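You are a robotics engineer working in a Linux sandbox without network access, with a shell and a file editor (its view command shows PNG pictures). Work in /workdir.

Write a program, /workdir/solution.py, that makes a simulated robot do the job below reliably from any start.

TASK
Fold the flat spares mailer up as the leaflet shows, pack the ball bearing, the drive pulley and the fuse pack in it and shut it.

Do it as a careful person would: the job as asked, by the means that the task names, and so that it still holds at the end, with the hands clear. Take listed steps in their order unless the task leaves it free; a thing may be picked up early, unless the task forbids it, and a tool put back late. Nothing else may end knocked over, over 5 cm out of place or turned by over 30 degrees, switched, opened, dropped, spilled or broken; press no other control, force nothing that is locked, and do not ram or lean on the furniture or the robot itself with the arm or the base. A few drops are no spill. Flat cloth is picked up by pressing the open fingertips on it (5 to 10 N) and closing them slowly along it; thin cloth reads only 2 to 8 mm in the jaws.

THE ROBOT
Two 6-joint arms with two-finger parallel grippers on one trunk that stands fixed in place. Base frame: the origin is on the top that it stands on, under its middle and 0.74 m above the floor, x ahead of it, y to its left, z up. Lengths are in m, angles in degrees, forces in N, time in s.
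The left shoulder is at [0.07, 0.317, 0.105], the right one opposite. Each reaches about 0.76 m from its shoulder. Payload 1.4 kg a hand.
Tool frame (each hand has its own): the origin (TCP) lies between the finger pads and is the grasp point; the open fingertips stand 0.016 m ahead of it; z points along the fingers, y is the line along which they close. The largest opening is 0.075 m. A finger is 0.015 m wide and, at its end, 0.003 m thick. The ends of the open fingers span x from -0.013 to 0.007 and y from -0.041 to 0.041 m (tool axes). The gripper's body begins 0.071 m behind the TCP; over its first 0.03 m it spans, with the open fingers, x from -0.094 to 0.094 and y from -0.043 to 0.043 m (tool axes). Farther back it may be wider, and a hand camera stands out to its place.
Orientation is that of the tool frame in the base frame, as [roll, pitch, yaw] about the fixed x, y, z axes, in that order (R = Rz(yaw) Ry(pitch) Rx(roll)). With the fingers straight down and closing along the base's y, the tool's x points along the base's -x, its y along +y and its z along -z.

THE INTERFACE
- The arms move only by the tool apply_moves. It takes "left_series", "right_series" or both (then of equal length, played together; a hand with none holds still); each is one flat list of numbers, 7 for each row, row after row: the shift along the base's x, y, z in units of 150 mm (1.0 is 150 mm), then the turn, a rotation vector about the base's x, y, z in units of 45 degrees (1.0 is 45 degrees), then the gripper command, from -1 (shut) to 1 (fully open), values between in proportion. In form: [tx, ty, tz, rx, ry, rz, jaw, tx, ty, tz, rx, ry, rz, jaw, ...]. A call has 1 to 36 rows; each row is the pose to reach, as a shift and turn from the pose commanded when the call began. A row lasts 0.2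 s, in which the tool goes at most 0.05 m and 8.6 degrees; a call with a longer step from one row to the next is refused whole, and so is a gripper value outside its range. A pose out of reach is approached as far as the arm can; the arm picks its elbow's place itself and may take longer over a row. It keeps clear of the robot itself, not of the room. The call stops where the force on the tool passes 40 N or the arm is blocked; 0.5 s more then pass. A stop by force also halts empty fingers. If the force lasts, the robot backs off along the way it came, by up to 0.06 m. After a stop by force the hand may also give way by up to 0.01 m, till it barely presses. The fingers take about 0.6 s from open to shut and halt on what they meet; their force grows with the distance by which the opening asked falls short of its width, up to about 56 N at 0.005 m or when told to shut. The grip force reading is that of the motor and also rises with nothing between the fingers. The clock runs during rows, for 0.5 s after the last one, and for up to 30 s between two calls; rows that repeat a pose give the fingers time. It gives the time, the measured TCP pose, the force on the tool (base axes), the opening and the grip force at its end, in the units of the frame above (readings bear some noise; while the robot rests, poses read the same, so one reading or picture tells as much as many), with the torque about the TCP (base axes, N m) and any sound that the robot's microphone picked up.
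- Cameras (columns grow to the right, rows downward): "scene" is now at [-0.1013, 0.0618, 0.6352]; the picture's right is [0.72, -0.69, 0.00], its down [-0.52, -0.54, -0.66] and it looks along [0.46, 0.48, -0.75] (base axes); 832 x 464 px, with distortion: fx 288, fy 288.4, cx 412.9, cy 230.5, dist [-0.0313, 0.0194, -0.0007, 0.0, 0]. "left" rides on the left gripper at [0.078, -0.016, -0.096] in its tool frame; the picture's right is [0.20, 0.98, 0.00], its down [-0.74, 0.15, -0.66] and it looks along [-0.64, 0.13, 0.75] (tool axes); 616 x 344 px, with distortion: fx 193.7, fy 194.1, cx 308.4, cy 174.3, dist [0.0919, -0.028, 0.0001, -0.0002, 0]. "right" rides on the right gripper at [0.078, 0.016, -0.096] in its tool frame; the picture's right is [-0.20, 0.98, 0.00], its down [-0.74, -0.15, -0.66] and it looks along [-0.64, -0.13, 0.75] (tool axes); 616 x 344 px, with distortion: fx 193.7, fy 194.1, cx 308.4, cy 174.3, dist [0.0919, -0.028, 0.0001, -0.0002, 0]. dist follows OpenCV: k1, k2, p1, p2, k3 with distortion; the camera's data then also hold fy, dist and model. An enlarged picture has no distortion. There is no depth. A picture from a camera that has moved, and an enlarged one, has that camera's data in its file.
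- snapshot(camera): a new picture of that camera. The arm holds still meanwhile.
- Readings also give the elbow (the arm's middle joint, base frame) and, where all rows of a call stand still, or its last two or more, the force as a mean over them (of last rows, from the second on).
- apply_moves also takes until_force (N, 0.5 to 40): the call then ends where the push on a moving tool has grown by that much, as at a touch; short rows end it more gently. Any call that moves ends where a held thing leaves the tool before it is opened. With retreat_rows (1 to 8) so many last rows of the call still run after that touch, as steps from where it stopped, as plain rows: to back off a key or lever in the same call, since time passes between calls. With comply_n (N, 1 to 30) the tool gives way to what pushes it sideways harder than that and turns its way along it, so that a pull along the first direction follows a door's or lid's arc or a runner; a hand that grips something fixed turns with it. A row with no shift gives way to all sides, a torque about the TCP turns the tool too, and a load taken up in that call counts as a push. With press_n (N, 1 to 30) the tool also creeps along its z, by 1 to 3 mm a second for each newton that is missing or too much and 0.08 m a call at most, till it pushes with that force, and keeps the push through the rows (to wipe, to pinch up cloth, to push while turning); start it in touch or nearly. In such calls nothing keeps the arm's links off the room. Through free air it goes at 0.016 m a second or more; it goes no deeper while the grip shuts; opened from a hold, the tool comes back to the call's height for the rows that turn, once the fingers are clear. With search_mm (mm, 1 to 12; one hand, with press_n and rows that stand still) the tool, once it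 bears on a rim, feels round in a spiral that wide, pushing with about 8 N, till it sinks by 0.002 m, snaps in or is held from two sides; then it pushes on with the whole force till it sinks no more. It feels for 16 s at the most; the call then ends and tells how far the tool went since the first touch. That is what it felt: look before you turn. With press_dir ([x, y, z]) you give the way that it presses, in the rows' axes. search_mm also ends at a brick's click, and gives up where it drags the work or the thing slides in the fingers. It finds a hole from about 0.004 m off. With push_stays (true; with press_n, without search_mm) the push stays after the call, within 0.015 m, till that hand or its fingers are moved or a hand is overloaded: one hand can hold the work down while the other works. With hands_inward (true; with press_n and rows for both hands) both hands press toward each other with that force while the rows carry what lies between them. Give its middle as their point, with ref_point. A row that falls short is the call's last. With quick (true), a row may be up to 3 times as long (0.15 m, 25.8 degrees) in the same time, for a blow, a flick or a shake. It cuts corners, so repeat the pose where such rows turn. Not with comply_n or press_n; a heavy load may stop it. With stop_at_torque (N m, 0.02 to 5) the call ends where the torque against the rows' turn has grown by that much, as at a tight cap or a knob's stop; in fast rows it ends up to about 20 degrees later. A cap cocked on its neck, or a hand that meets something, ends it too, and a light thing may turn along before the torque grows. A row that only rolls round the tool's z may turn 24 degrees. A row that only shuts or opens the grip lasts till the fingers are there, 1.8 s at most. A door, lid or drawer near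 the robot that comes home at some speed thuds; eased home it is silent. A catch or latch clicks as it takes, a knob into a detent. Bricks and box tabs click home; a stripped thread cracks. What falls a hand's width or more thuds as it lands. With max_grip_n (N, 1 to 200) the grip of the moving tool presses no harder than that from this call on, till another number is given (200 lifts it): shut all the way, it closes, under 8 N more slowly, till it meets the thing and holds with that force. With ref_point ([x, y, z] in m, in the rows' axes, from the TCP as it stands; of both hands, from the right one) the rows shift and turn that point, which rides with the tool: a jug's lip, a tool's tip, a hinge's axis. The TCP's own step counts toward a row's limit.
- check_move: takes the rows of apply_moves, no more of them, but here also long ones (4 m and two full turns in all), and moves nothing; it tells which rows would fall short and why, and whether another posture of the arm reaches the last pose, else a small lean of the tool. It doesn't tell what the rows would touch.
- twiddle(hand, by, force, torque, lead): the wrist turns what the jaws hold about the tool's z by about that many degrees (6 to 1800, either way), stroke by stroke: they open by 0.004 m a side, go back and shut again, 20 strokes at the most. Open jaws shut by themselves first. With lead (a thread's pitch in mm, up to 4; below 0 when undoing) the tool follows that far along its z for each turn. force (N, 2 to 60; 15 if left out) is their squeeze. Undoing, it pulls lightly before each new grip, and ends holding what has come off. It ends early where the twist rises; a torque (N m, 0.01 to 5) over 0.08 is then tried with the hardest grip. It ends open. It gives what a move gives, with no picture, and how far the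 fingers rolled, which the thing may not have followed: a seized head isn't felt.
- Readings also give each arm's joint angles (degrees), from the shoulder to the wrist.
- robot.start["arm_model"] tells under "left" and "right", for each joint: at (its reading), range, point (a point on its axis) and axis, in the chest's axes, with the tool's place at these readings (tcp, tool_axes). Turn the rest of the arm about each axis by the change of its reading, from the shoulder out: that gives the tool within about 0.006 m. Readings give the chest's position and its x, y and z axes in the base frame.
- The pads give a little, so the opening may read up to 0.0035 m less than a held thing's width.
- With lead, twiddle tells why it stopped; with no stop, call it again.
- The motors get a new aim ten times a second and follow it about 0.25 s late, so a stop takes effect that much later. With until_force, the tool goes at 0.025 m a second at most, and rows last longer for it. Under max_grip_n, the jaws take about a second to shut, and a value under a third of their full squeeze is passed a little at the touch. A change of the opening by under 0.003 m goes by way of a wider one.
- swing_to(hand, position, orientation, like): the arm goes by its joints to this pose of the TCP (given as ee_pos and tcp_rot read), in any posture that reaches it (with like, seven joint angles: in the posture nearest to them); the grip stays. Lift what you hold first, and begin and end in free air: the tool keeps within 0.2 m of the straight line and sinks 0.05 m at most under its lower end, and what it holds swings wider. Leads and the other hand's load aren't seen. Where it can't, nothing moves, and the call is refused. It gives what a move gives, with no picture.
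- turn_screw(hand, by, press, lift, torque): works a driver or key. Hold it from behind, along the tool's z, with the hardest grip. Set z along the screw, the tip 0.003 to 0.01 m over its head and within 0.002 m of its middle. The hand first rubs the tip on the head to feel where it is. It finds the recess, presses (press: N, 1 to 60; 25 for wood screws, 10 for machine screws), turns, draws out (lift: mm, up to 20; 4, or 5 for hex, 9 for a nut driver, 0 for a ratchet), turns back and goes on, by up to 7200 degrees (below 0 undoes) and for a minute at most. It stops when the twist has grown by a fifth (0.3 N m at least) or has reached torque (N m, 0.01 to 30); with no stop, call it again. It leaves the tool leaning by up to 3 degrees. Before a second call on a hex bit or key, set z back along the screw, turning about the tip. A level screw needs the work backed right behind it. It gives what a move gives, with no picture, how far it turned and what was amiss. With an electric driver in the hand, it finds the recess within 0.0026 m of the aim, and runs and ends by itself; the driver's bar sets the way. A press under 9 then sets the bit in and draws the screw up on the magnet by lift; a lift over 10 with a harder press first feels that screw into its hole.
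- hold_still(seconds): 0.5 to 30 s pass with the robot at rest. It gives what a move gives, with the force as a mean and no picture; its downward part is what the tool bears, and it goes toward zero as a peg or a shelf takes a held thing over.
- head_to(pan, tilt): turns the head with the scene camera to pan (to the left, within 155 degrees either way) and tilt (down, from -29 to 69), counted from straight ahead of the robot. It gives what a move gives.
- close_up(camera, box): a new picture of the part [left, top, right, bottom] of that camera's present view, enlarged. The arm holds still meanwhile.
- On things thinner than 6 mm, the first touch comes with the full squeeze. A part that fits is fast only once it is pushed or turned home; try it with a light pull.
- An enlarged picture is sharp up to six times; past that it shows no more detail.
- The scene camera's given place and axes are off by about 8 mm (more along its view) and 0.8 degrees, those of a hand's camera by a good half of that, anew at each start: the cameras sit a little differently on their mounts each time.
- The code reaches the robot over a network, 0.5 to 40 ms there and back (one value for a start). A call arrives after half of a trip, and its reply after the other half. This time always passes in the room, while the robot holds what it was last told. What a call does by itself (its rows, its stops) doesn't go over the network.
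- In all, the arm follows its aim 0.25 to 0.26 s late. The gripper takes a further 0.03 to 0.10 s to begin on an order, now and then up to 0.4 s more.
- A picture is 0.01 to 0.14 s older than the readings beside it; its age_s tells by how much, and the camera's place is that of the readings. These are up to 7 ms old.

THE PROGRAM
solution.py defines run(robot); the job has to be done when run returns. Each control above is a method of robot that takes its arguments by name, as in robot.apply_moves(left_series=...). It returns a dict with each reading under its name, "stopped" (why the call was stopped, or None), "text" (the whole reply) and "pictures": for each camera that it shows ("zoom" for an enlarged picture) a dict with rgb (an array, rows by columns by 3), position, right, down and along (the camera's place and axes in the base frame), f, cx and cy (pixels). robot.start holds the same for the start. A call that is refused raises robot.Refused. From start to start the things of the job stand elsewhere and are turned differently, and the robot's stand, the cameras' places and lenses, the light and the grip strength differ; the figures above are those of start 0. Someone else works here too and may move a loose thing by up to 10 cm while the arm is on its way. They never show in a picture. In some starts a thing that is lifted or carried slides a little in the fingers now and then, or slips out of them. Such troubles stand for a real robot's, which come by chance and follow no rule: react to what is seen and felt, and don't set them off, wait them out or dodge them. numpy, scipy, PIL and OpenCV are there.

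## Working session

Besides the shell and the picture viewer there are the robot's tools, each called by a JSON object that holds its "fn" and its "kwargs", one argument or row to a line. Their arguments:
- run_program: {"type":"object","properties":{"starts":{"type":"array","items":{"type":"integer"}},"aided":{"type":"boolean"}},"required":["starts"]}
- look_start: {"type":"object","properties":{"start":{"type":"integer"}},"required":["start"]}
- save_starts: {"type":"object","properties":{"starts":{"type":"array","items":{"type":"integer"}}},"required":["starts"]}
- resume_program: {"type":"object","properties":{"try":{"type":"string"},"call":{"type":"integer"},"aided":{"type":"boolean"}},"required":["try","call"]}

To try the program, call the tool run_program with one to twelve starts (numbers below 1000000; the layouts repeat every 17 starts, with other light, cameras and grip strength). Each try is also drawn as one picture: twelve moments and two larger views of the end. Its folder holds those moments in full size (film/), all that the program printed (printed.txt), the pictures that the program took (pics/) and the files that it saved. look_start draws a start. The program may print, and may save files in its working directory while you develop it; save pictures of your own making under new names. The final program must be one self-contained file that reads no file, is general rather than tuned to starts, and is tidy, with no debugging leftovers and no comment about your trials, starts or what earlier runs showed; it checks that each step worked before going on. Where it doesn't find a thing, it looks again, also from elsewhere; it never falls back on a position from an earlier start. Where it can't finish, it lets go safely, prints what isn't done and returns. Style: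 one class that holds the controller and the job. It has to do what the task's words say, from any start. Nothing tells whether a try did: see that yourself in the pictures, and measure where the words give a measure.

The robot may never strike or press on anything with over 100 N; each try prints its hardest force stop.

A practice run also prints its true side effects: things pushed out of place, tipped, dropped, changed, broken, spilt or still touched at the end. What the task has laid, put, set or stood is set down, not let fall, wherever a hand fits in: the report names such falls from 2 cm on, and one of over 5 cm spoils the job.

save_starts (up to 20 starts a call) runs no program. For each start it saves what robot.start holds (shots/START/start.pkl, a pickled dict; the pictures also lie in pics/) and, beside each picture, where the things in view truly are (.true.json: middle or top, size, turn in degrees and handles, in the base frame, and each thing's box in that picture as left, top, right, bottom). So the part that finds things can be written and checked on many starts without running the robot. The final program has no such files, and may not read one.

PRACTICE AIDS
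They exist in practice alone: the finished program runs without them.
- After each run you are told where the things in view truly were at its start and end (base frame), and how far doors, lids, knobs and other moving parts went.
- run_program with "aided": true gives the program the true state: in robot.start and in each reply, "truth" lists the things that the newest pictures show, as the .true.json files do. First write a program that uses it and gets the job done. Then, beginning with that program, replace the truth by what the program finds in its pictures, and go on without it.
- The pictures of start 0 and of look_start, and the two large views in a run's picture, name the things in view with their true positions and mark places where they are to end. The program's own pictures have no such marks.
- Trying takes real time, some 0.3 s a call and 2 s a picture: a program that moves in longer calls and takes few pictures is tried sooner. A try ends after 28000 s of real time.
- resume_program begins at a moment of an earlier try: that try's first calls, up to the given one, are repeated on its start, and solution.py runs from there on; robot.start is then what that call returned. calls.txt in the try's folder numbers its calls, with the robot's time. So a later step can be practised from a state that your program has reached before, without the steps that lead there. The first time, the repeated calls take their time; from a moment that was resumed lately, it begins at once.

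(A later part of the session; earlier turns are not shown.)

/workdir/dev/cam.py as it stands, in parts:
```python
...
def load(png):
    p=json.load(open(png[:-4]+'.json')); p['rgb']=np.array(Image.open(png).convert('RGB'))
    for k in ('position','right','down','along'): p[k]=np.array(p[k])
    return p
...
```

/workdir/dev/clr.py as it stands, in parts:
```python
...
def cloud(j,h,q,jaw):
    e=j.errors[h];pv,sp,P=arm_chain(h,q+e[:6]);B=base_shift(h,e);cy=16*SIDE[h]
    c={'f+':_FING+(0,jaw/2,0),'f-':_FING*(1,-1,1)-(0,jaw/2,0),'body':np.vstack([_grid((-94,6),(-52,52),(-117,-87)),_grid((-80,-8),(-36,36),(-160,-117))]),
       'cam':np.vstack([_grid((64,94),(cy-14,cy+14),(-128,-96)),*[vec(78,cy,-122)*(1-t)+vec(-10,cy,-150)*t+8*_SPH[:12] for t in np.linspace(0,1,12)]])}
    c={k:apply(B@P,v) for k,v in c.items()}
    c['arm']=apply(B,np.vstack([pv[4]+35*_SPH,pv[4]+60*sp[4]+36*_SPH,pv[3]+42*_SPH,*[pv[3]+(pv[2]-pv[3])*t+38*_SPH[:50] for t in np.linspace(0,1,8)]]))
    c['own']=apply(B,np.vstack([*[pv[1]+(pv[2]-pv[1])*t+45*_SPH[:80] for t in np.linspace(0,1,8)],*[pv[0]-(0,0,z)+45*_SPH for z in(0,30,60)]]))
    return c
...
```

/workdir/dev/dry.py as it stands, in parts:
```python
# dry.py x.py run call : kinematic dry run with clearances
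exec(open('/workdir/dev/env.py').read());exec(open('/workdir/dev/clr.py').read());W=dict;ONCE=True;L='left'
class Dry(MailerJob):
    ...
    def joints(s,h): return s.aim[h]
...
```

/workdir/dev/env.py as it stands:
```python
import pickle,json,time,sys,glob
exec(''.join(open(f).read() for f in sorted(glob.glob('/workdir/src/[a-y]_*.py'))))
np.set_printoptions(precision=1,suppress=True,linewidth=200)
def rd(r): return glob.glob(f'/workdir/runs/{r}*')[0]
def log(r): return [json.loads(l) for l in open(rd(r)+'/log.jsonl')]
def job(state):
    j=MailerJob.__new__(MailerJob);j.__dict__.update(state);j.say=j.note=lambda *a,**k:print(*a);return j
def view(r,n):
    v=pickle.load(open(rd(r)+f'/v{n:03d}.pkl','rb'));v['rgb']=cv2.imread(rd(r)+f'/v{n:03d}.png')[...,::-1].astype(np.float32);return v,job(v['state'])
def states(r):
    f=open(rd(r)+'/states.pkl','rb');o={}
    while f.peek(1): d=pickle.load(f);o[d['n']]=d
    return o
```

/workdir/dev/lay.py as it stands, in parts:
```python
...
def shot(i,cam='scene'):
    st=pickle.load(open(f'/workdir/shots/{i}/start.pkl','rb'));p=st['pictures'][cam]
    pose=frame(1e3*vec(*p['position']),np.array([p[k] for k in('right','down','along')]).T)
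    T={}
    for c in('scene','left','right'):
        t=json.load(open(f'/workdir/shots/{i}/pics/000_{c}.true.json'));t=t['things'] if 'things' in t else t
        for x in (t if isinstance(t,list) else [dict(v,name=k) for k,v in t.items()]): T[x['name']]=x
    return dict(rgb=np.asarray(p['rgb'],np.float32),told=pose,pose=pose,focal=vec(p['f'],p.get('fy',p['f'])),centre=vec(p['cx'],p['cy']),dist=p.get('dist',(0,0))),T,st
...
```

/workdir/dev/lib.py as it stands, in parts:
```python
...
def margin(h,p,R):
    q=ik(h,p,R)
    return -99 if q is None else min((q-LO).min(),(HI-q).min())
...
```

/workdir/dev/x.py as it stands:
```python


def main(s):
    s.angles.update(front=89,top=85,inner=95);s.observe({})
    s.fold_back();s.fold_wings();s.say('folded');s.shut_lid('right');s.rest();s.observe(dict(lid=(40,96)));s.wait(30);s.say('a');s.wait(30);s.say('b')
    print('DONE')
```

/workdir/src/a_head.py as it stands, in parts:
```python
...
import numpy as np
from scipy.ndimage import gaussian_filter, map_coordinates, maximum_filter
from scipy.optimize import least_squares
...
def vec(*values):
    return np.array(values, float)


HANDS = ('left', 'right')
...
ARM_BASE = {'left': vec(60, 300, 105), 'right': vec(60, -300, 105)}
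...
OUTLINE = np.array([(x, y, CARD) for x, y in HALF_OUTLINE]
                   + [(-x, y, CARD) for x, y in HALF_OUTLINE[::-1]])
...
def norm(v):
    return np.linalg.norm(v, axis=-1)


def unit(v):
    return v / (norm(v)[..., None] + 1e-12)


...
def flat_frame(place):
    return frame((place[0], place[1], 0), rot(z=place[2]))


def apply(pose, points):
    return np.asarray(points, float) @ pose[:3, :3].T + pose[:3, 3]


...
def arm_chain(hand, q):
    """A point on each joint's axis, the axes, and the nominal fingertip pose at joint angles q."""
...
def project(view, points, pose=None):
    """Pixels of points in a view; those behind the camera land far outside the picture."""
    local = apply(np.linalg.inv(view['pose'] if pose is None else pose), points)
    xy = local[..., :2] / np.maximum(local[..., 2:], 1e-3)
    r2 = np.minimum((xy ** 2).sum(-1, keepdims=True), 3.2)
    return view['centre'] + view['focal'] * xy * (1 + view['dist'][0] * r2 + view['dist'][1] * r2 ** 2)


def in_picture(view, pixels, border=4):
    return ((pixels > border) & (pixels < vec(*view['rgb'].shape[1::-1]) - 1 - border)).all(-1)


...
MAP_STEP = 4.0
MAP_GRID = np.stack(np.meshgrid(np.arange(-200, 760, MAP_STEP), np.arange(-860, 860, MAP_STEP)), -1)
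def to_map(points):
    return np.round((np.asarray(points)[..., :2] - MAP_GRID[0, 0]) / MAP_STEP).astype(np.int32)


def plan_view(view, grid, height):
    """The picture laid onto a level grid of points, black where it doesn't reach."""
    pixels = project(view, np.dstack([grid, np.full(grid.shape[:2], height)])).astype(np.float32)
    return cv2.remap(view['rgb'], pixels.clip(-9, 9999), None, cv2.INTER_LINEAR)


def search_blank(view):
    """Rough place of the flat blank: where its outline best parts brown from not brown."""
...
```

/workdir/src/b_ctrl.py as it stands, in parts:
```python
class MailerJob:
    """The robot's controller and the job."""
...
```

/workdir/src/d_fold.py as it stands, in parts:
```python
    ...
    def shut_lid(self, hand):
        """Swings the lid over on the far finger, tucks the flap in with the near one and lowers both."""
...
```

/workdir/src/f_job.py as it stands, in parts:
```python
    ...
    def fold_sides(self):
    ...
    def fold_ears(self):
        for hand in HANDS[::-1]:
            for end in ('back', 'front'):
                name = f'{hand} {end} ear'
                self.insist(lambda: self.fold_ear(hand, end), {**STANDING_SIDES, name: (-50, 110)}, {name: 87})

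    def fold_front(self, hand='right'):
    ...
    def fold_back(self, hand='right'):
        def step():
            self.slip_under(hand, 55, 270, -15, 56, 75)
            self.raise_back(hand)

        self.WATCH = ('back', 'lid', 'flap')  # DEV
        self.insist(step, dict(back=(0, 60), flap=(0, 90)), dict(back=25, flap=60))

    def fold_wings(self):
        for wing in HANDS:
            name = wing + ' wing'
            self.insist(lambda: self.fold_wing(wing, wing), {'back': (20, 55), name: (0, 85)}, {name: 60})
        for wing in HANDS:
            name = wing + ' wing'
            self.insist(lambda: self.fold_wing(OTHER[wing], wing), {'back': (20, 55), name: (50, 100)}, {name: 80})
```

View /workdir/view/a.png

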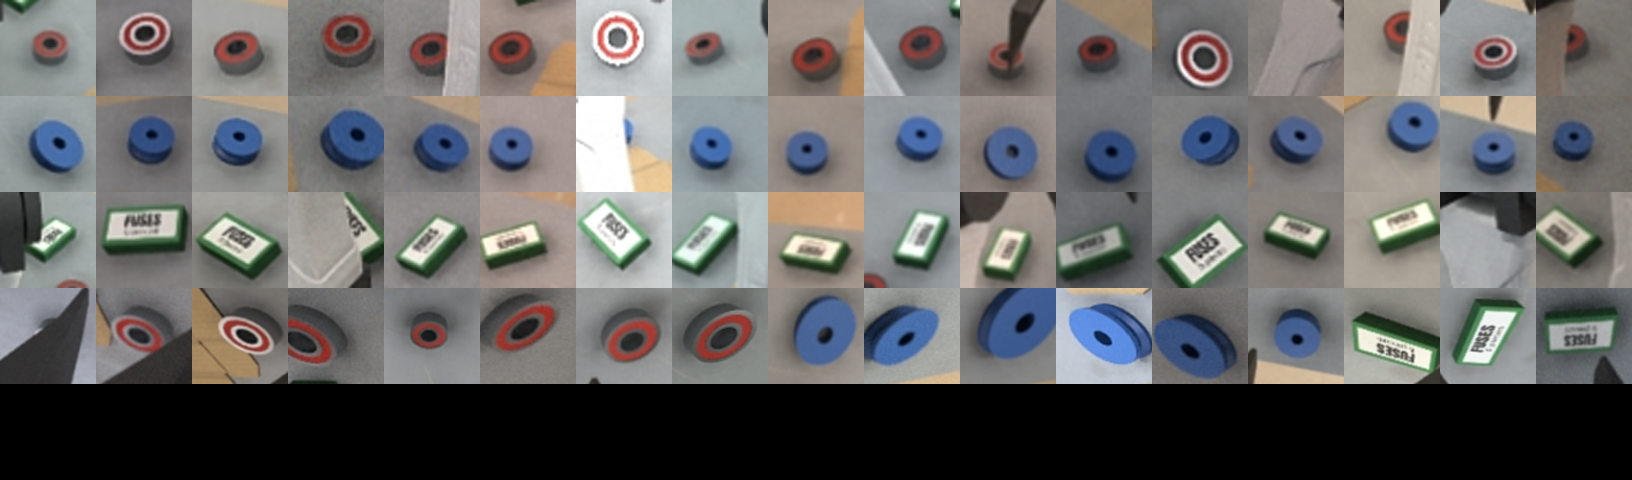

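```bash
cd /workdir && cat > src/a_view.py <<'E'

def circle(radius, *heights):
    return np.array([rot(z=angle) @ (radius, 0, z) for z in heights for angle in range(0, 360, 15)])


PART_HEIGHT = 18.0
# For each part: two sums of log red, green and blue that both pass 1 on its colour, the
# coloured shape, its width in the jaws, and its place and the hand's turn in the box.
PARTS = {'fuse pack': dict(tint=[(-4, 4, 0), (0, 4, -4)], width=40, slot=(0, -16, 90),
                           shape=[(x, y, z) for x in (-35, 35) for y in (-20, 20) for z in (0, PART_HEIGHT)]),
         'ball bearing': dict(tint=[(3.5, -7, 3.5), (2.8, -2.8, 0)], width=47, slot=(-34, 29, 0),
                              shape=circle(19.5, PART_HEIGHT)),
         'drive pulley': dict(tint=[(-1.9, 0, 1.9), (0, -3.6, 3.6)], width=44, slot=(34, 29, 0),
                              shape=circle(22, 0, PART_HEIGHT))}


def square_grid(middle, half, step):
    steps = np.arange(-half, half + 0.1, step)
    return np.stack(np.meshgrid(steps, steps), -1) + middle[:2]


def find_part(view, name, grid, floor=0.0):
    """Fits a part's outline to each blob of its colour. Gives pairs of misfit and place, the best first."""
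    part, eye, top = PARTS[name], view['pose'][:3, 3], floor + PART_HEIGHT
    coloured = (np.log(plan_view(view, grid, top) + 12) @ np.transpose(part['tint'])).min(-1) > 1
    coloured = cv2.morphologyEx(coloured.astype(np.uint8), cv2.MORPH_CLOSE, np.ones((3, 3)))
    ways, found = circle(1, 0)[:, :2].T, []
    for contour in cv2.findContours(coloured, cv2.RETR_EXTERNAL, cv2.CHAIN_APPROX_NONE)[0]:
        blob = grid[contour[:, 0, 1], contour[:, 0, 0]]
        extents = np.ptp(blob @ ways, axis=0)
        if extents.min() < 10 or not 24 < extents.max() < 130:
            continue

        def misfit(place):
            rays = apply(flat_frame(place), part['shape']) + (0, 0, floor) - eye
            return ((eye + rays * (top - eye[2]) / rays[:, 2:])[:, :2] @ ways).max(0) - (blob @ ways).max(0)

        fit = min((least_squares(misfit, [*blob.mean(0), yaw], loss='soft_l1', max_nfev=15) for yaw in (0, 60, 120)),
                  key=lambda fit: fit.cost)
        found.append((np.sqrt((fit.fun ** 2).mean()), fit.x))
    return sorted(found, key=lambda pair: pair[0])

E
cat > dev/t.py <<'E'
__name__='x';exec(open('/workdir/dev/lay.py').read())
G=square_grid(vec(200,0),800,2.5)
for i in range(17):
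    o=f'{i}'
    for k in PARTS:
        v,T,st=shot(i);c=1e3*vec(*T[k]['centre']);t=time.time();F=find_part(v,k,G)
        o+=f' | {k[0]} '+' '.join(f'{m:.1f}:{norm(p[:2]-c[:2]):.0f}'+(f'/{(p[2]-T[k]["yaw"]+90)%180-90:.0f}' if k[0]=='f' else '') for m,p in F[:3])
        for cam in HANDS:
            v,T,st=shot(i,cam);p=project(v,c);d=norm(c-v['pose'][:3,3])
            if in_picture(v,p,20) and d<330: o+=' H '+' '.join(f'{m:.1f}:{norm(p[:2]-c[:2]):.0f}' for m,p in find_part(v,k,square_grid(c,150,1))[:2])
    print(o)
print(time.time()-t)
E
python3 dev/t.py
```

```text
0 | f 12.2:16/-21 | b 0.5:2 H  | d 1.9:7
1 | f 10.3:11/-6 | b 0.7:10 | d 2.6:9 H 1.9:5
2 | f 4.5:9/2 H 2.5:12 | b 0.9:8 | d 3.1:3 H 3.3:14
3 | f 13.6:32/-13 | b 0.8:13 | d 1.9:16
4 | f 10.7:17/-16 | b 1.4:9 | d 2.6:9 H 0.7:9
5 | f 21.2:33/-12 | b 2.1:16 H 0.6:8 | d 5.7:20
6 | f 7.3:13/1 | b 0.8:9 | d  H 1.1:8
7 | f 13.7:16/0 | b 5.6:16 | d 2.5:13
8 | f 15.2:39/35 | b 0.9:18 H 1.4:16 | d 6.0:17
9 | f 14.7:29/-27 | b 0.9:12 H 1.2:23 | d 2.7:11
10 | f 14.6:38/-10 H 3.8:6 | b 5.4:24 H 0.2:9 | d 4.0:9
11 | f 12.0:28/10 H 12.5:25 | b 1.6:13 | d 1.4:14
12 | f 4.2:14/-5 | b 0.8:10 | d 2.3:10
13 | f 14.6:7/-10 | b  H 0.7:19 | d 7.1:3 H 1.4:11
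14 | f 19.3:24/25 | b 3.8:23 | d 3.2:28
15 | f  | b 1.4:16 H 1.1:5 | d 6.7:19 H 1.7:3
16 | f 11.8:20/2 | b 5.4:16 16.5:736 H 0.5:4 | d 4.5:13
0.07860493659973145
```

```bash
cd /workdir && python3 - <<'E'
p='src/a_view.py';s=open(p).read()
a=s.index("    coloured = (np.log(plan_view");b=s.index("        extents = ")
s=s[:a]+'''    colour = (np.log(plan_view(view, grid, top) + 12) @ np.transpose(part['tint'])).min(-1)
    ways, blobs, found = circle(1, 0)[:, :2].T, [], []
    for level in (0.6, 1, 1.5):
        coloured = cv2.GaussianBlur(colour, (0, 0), 0.8) > level
        joined = cv2.dilate(coloured.astype(np.uint8), np.ones((int(14 / norm(grid[0, 1] - grid[0, 0])),) * 2))
        labels = cv2.connectedComponents(joined)[1] * coloured
        blobs += [grid[window][labels[window] == i + 1] for i, window in enumerate(find_objects(labels))]
    for blob in blobs:
'''+s[b:]
s+='''
def arm_shadow(view, joints):
    """The part of the map that the arms and the mast hide from the head, or stand on."""
    rods = [(vec(0, 0, 0), vec(0, 0, 400), 45)]
    for hand, q in joints.items():
        pivots, _, pose = arm_chain(hand, q)
        foot = ARM_BASE[hand] * (1, 1, 0)
        rods += [(foot - (15, 70, 0), foot - (15, -70, 0), 55), (foot, pivots[1], 60), (pivots[1], pivots[2], 60),
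                 (pivots[2], pivots[3], 70), (pivots[3], pivots[4], 60), (pivots[4], apply(pose, (-44, 0, -90)), 80),
                 (pivots[4], apply(pose, (80, 0, -110)), 35), (pivots[4], pose[:3, 3], 55)]
    rays = unit(np.dstack([MAP_GRID, np.zeros(MAP_GRID.shape[:2])]) - view['pose'][:3, 3])
    hidden = np.zeros(rays.shape[:2], bool)
    for a, b, radius in rods:
        for ball in np.linspace(a, b, 9) - view['pose'][:3, 3]:
            hidden |= rays @ ball > np.sqrt(max(ball @ ball - radius ** 2, 0))
    return hidden


def footprint(*outlines):
    mask = np.zeros(MAP_GRID.shape[:2], np.uint8)
    for outline in outlines:
        cv2.fillPoly(mask, [to_map(outline)], 1)
    return mask > 0


def distance_from(mask):
    return MAP_STEP * cv2.distanceTransform((~mask).astype(np.uint8), cv2.DIST_L2, 5)


def bare_bench(plans, rim):
    """Where any of the plans is smooth and of the colour that they show on `rim`, and joins up with it."""
    logs = [np.log(cv2.GaussianBlur(plan, (0, 0), 1) + 12) for plan, _ in plans]
    usual = np.median(np.vstack([light[seen & rim] for light, (_, seen) in zip(logs, plans)]), 0)
    bare = np.zeros(rim.shape, bool)
    for light, (_, seen) in zip(logs, plans):
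        off, slope = light - usual, np.hypot(*np.gradient(light.mean(-1)))
        bare |= seen & (np.ptp(off, axis=-1) < 0.16) & (abs(off.mean(-1)) < 0.55) & (slope < 0.035)
    return bare

'''
open(p,'w').write(s)
p='src/a_head.py';s=open(p).read()
s=s.replace("from scipy.ndimage import gaussian_filter,","from scipy.ndimage import find_objects, gaussian_filter,")
open(p,'w').write(s)
E
cat > dev/t1.py <<'E'
__name__='x';exec(open('/workdir/dev/lay.py').read())
TP=json.load(open('/workdir/dev/true_poses.json'));ims=[]
for i in range(17):
    v,T,st=shot(i);j=MailerJob(type('R',(),dict(start=st)));pl=search_blank(v)
    plan=plan_view(v,MAP_GRID,0);seen=(plan.sum(-1)>0)&~arm_shadow(v,{h:j.joints(h) for h in HANDS})
    d=distance_from(footprint(apply(flat_frame(pl),OUTLINE)))
    bare=bare_bench([(plan,seen)],(d>12)&(d<50))
    im=plan.copy();im[~seen]*=.4;im[bare]=im[bare]*.7+(0,70,0)
    im=np.ascontiguousarray(im.clip(0,255).astype(np.uint8).transpose(1,0,2)[::-1,::-1]);cv2.putText(im,str(i),(4,20),0,.7,(255,255,255),2);ims.append(im)
ims+=[0*im]*3
cv2.imwrite('/workdir/view/a.png',np.vstack([np.hstack(ims[k:k+4]) for k in range(0,20,4)])[...,::-1])
E
python3 dev/t1.py; python3 dev/t.py | cut -c1-150 | sed 's/\(\(| [fbd]\|H\) [^ |]*\) [^|H]*/\1 /g'
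```

```text
0 | f 9.3:7/-6 | b 0.7:3 H  | d 0.7:7 
1 | f 2.2:11/1 | b 0.7:10 | d 0.8:9 H 1.0:5 
2 | f 3.1:7/2 H 1.7:12 | b 0.7:8 | d 1.1:4 H 2.1:13 
3 | f 13.5:22/17 | b 0.8:13 | d 0.7:16 
4 | f 5.4:10/-1 | b 1.4:9 | d 1.1:9 H 0.3:9 
5 | f 19.0:32/-12 | b 0.4:16 H 0.6:8 | d 3.3:19 
6 | f 2.0:14/-0 | b 0.5:9 | d 16.1:20 H 0.3:8 
7 | f 10.2:16/-0 | b 1.8:20 | d 0.7:12 
8 | f 13.6:38/35 | b 0.9:18 H 0.7:16 | d 3.6:15 
9 | f 10.1:19/-27 | b 0.7:12 H 0.7:23 | d 0.7:11 
10 | f 12.4:35/-10 H 2.7:6 | b 1.7:24 H 0.2:9 | d 2.2:8 
11 | f 9.8:18/-5 H 2.3:8 | b 1.4:12 | d 0.7:13 
12 | f 2.9:14/-1 | b 0.7:10 | d 1.1:10 
13 | f 11.5:7/-8 | b  H 0.2:19 | d 2.5:4 H 0.4:11 
14 | f 15.8:24/25 | b 3.4:24 | d 1.6:29 
15 | f  | b 0.5:17 H 0.4:5 | d 2.0:15 H 0.4:2 
16 | f 5.0:22/3 | b 4.3:15 H 0.3:4 | d 2.0:13 
0.08793997764587402
```

View /workdir/view/a.png

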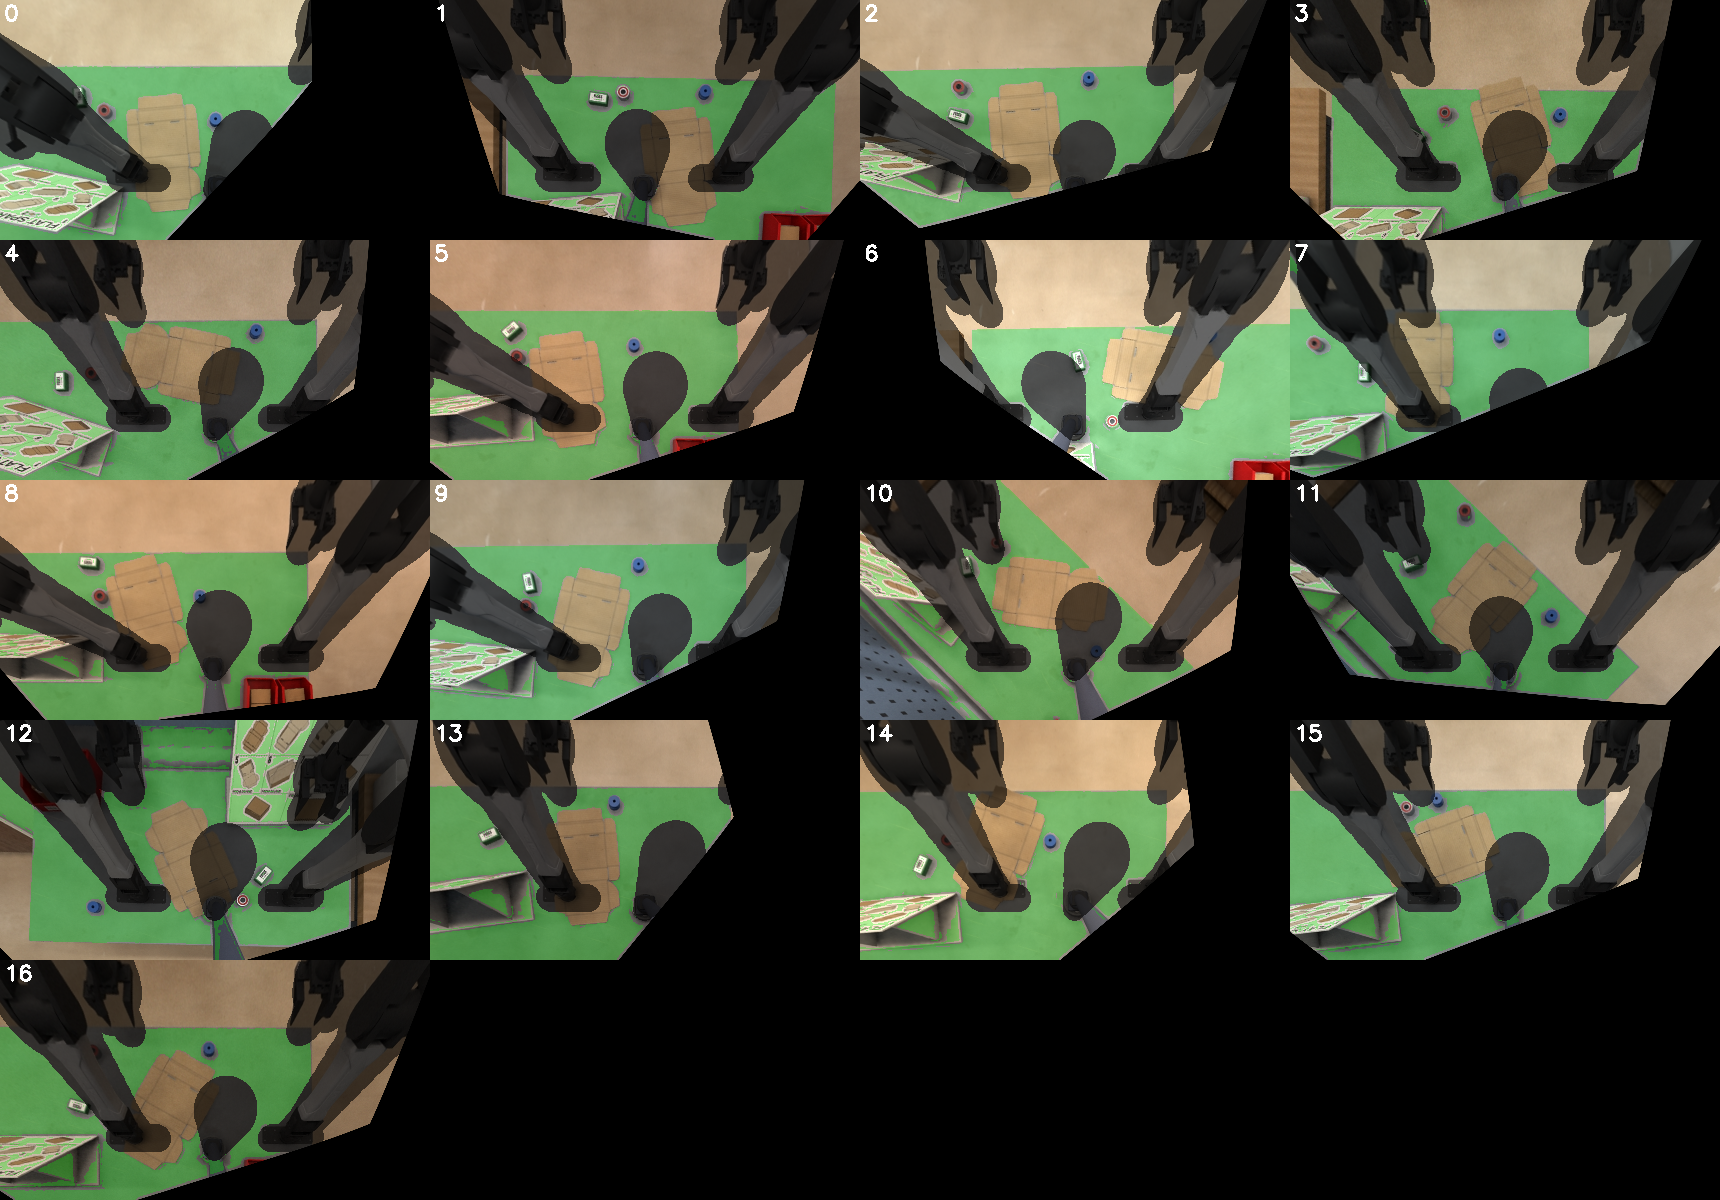

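```bash
cd /workdir && cat dev/margin.py | head -30; cat dev/y.py; python3 - <<'E'
__name__='x';exec(open('/workdir/dev/lay.py').read())
print([shot(i)[0]['pose'][:3,3].round() for i in (0,1,6,12)])
E
```

```text
# margin.py x.py place... : least joint margin of each step for nominal arms
exec(open('/workdir/dev/env.py').read());W=dict;ONCE=True;L='left'
jm=joint_margin;joint_margin=lambda q:jm(q)+(99 if sys._getframe(1).f_code.co_name=='leg' else 0)
class Dry(MailerJob):
    def __init__(s,st):
        s.angles=dict.fromkeys(CREASES,0.);s.trim={h:np.zeros((2,6)) for h in HANDS};s.__dict__.update(st);s.M={};s.clicks=0;s.t=0
        s.errors={h:np.zeros(18) for h in HANDS}
    def call(s,c,**k): s.t+=k.get('seconds',0)
    def settle(s,*a,**k): pass
    def joints(s,h): return s.aim[h]
    def tip(s,h): return s.target(h)[:3,3]+.01
    def opening(s,h): return max(2.5,s.jaw[h])
    def send(s,rows):
        f=sys._getframe();N=[]
        while f.f_code.co_name!='main': N.append(f.f_code.co_name);f=f.f_back
        N=[n for n in N if n not in('send','move','go','trace','insist','step','<lambda>','pinch_fold')] or ['main']
        for h in rows:
            q=min((q for q,_ in rows[h]),key=jm);k=(N[-1][-5:]+'.'+N[0].replace('_','')[:7],h[0]);m=np.minimum(q-JOINT_MIN,JOINT_MAX-q)
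            s.M[k]=min(s.M.get(k,(99,0)),(round(m.min()),int(m.argmin()+1)*int(np.sign(q[m.argmin()]-(90 if m.argmin()==2 else 0)))))
        s.t+=.2*len(rows[h])+.5
    def say(s,*a,**k): pass
    note=pic=true=tie=say
    def observe(s,r,*o):
        if 'back' in r and 'lid' not in r: s.angles.update(back=41 if 'flap' in r else 34,lid=0)
    def trace(s,h,n,*p): s.go(h,*p)
exec(open(sys.argv[1]).read())
for p in sys.argv[2:]:
    s=Dry(states('020')[82]);s.place=vec(*eval(p));main(s)
    print(p,f't={s.t:.0f}',' '.join(f'{k[0]}:{k[1]}{v[0]}(j{v[1]})' for k,v in s.M.items() if v[0]<9))
exec(open('/workdir/dev/env.py').read())
j=job(states('056')[318]);j.errors={h:np.zeros(18) for h in HANDS};j.angles=dict.fromkeys(CREASES,0.)
j.angles.update({'left side':78,'right side':78})
def mg(h,legs):
    q=min((j.solve(h,l['to'],l['axes'],l.get('point',(0,0,0))) for l in legs),key=joint_margin);m=np.minimum(q-JOINT_MIN,JOINT_MAX-q);return f'{m.min():.0f}j{m.argmin()+1}'
for pl in((280,30,-90),(280,-30,-90),(300,50,-85)):
  j.place=vec(*pl)
  for end in(1,-1):
    print(pl,end,[(sl,mg('left',[j.grip_pose('left '+('back' if end>0 else 'front')+' ear',a,vec(-123,end*100,1.6)-o*unit(vec(1,-end*sl,0)),(1,-end*sl,0),(0,-end,0)) for a,o in((12,35),(12,0),(90,0),(158,0),(95,38))])) for sl in(-.2,0,.1,.2,.3,.45)])
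j.place=vec(280,30,-90)
for lean in(45,52):
  for tw in(75,90,105,120):
    o=[]
    for x,z in((108,40),(108,6),(64,5)):
        q=j.solve('right',j.at(x,-144,z),j.hold('right',tw+75,lean,tw),(0,39,0));o.append(q.round().astype(int).tolist())
    print(lean,tw,*o)
[array([-101.,   62.,  635.]), array([-92., -14., 618.]), array([-94., -44., 627.]), array([-99.,  18., 612.])]
```

```bash
cd /workdir && cat > dev/all.py <<'E'


def main(s):
    s.fold_sides();s.fold_ears();s.fold_front();s.fold_back();s.fold_wings();s.shut_lid('right')
E
python3 dev/margin.py dev/all.py 280,15,-90 280,45,-90 275,70,-90 270,70,-83 270,100,-80 2>&1 | tail -5
cat > dev/t.py <<'E'
import sys;sys.argv=['','/workdir/dev/all.py']
exec(open('/workdir/dev/margin.py').read());exec(open('/workdir/dev/clr.py').read())
P=[]
class D(Dry):
    def send(s,rows):
        pass
    def lead(s,h):
        c=cloud(s,h,s.aim[h],s.jaw[h]);P.append(np.vstack([v[::3] for k,v in c.items() if k!='own']));return s.aim[h]
s=D(states('020')[82]);s.place=vec(280,15,-90);main(s);P=np.vstack(P)
for x in range(620,40,-40):
    print(f'{x:4d}',' '.join(f'{min(999,P[(abs(P[:,0]-x)<20)&(abs(P[:,1]-y)<20),2].min(initial=999)):3.0f}'.replace('999','  .') for y in range(375,-380,-40)))
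print('    ',' '.join(f'{abs(y):3d}' for y in range(375,-380,-40)))
E
python3 dev/t.py
```

```text
                                                   ~~~~^^^
  File "<string>", line 4, in main
  File "<string>", line 1244, in fold_back
  File "<string>", line 1199, in insist
Failed: once
 620   .   .   .   .   .   .   .   .   .   . 111 100  31  31  32  65 233   .   .
 580   .   .   .   .   .   .   .   .   .  73  73  12  13  21  32  94 152   .   .
 540   .   .   .   .   . 247 182 198 215  77   9   9  11  23  35  96 129 282   .
 500   . 197 138 110  97  92 110 114 118 135 104  62  61  63  64  85 117 166   .
 460 188 164 104  78  64  62  61  80  85  96  57  53  49  50  52  58  88 132 189
 420 123  63  67  69  69  48  44  48  53  66  48  50  49  50  63  62  73  82 148
 380  81  61  15  10  18  32  30  34  39  59  39  35  30  27  18   4  20  68 169
 340 115  68  15   4  13  13  35  37  38  46  39  37  35  13  13   4  15  66 161
 300 179  71  15   4  11   1   1   4   4   8   4   4   1   1  11   4  15  65 132
 260   . 106  20   9  11   1   1   5   5  16   6   6   1   1  11   4  20  87 105
 220   . 181  90  45  34  33  52  37  38  73  13  26  64  49  54  54  96 112 112
 180   . 183  97  58  58  50  29  33  40  65  13  26  30  52  56  58  97 127 195
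 140   . 189 190 101  90  48  44  46  54  67  10   8   8  28  51 142 163 154 328
 100   . 308 270 277 262  74  71  76  84 116  93  18  20  33  55 154 190 206 261
  60 306 293 284 277 262  98 101 107 111   . 131  48  42  49  97 163 186 202 216
     375 335 295 255 215 175 135  95  55  15  25  65 105 145 185 225 265 305 345
```

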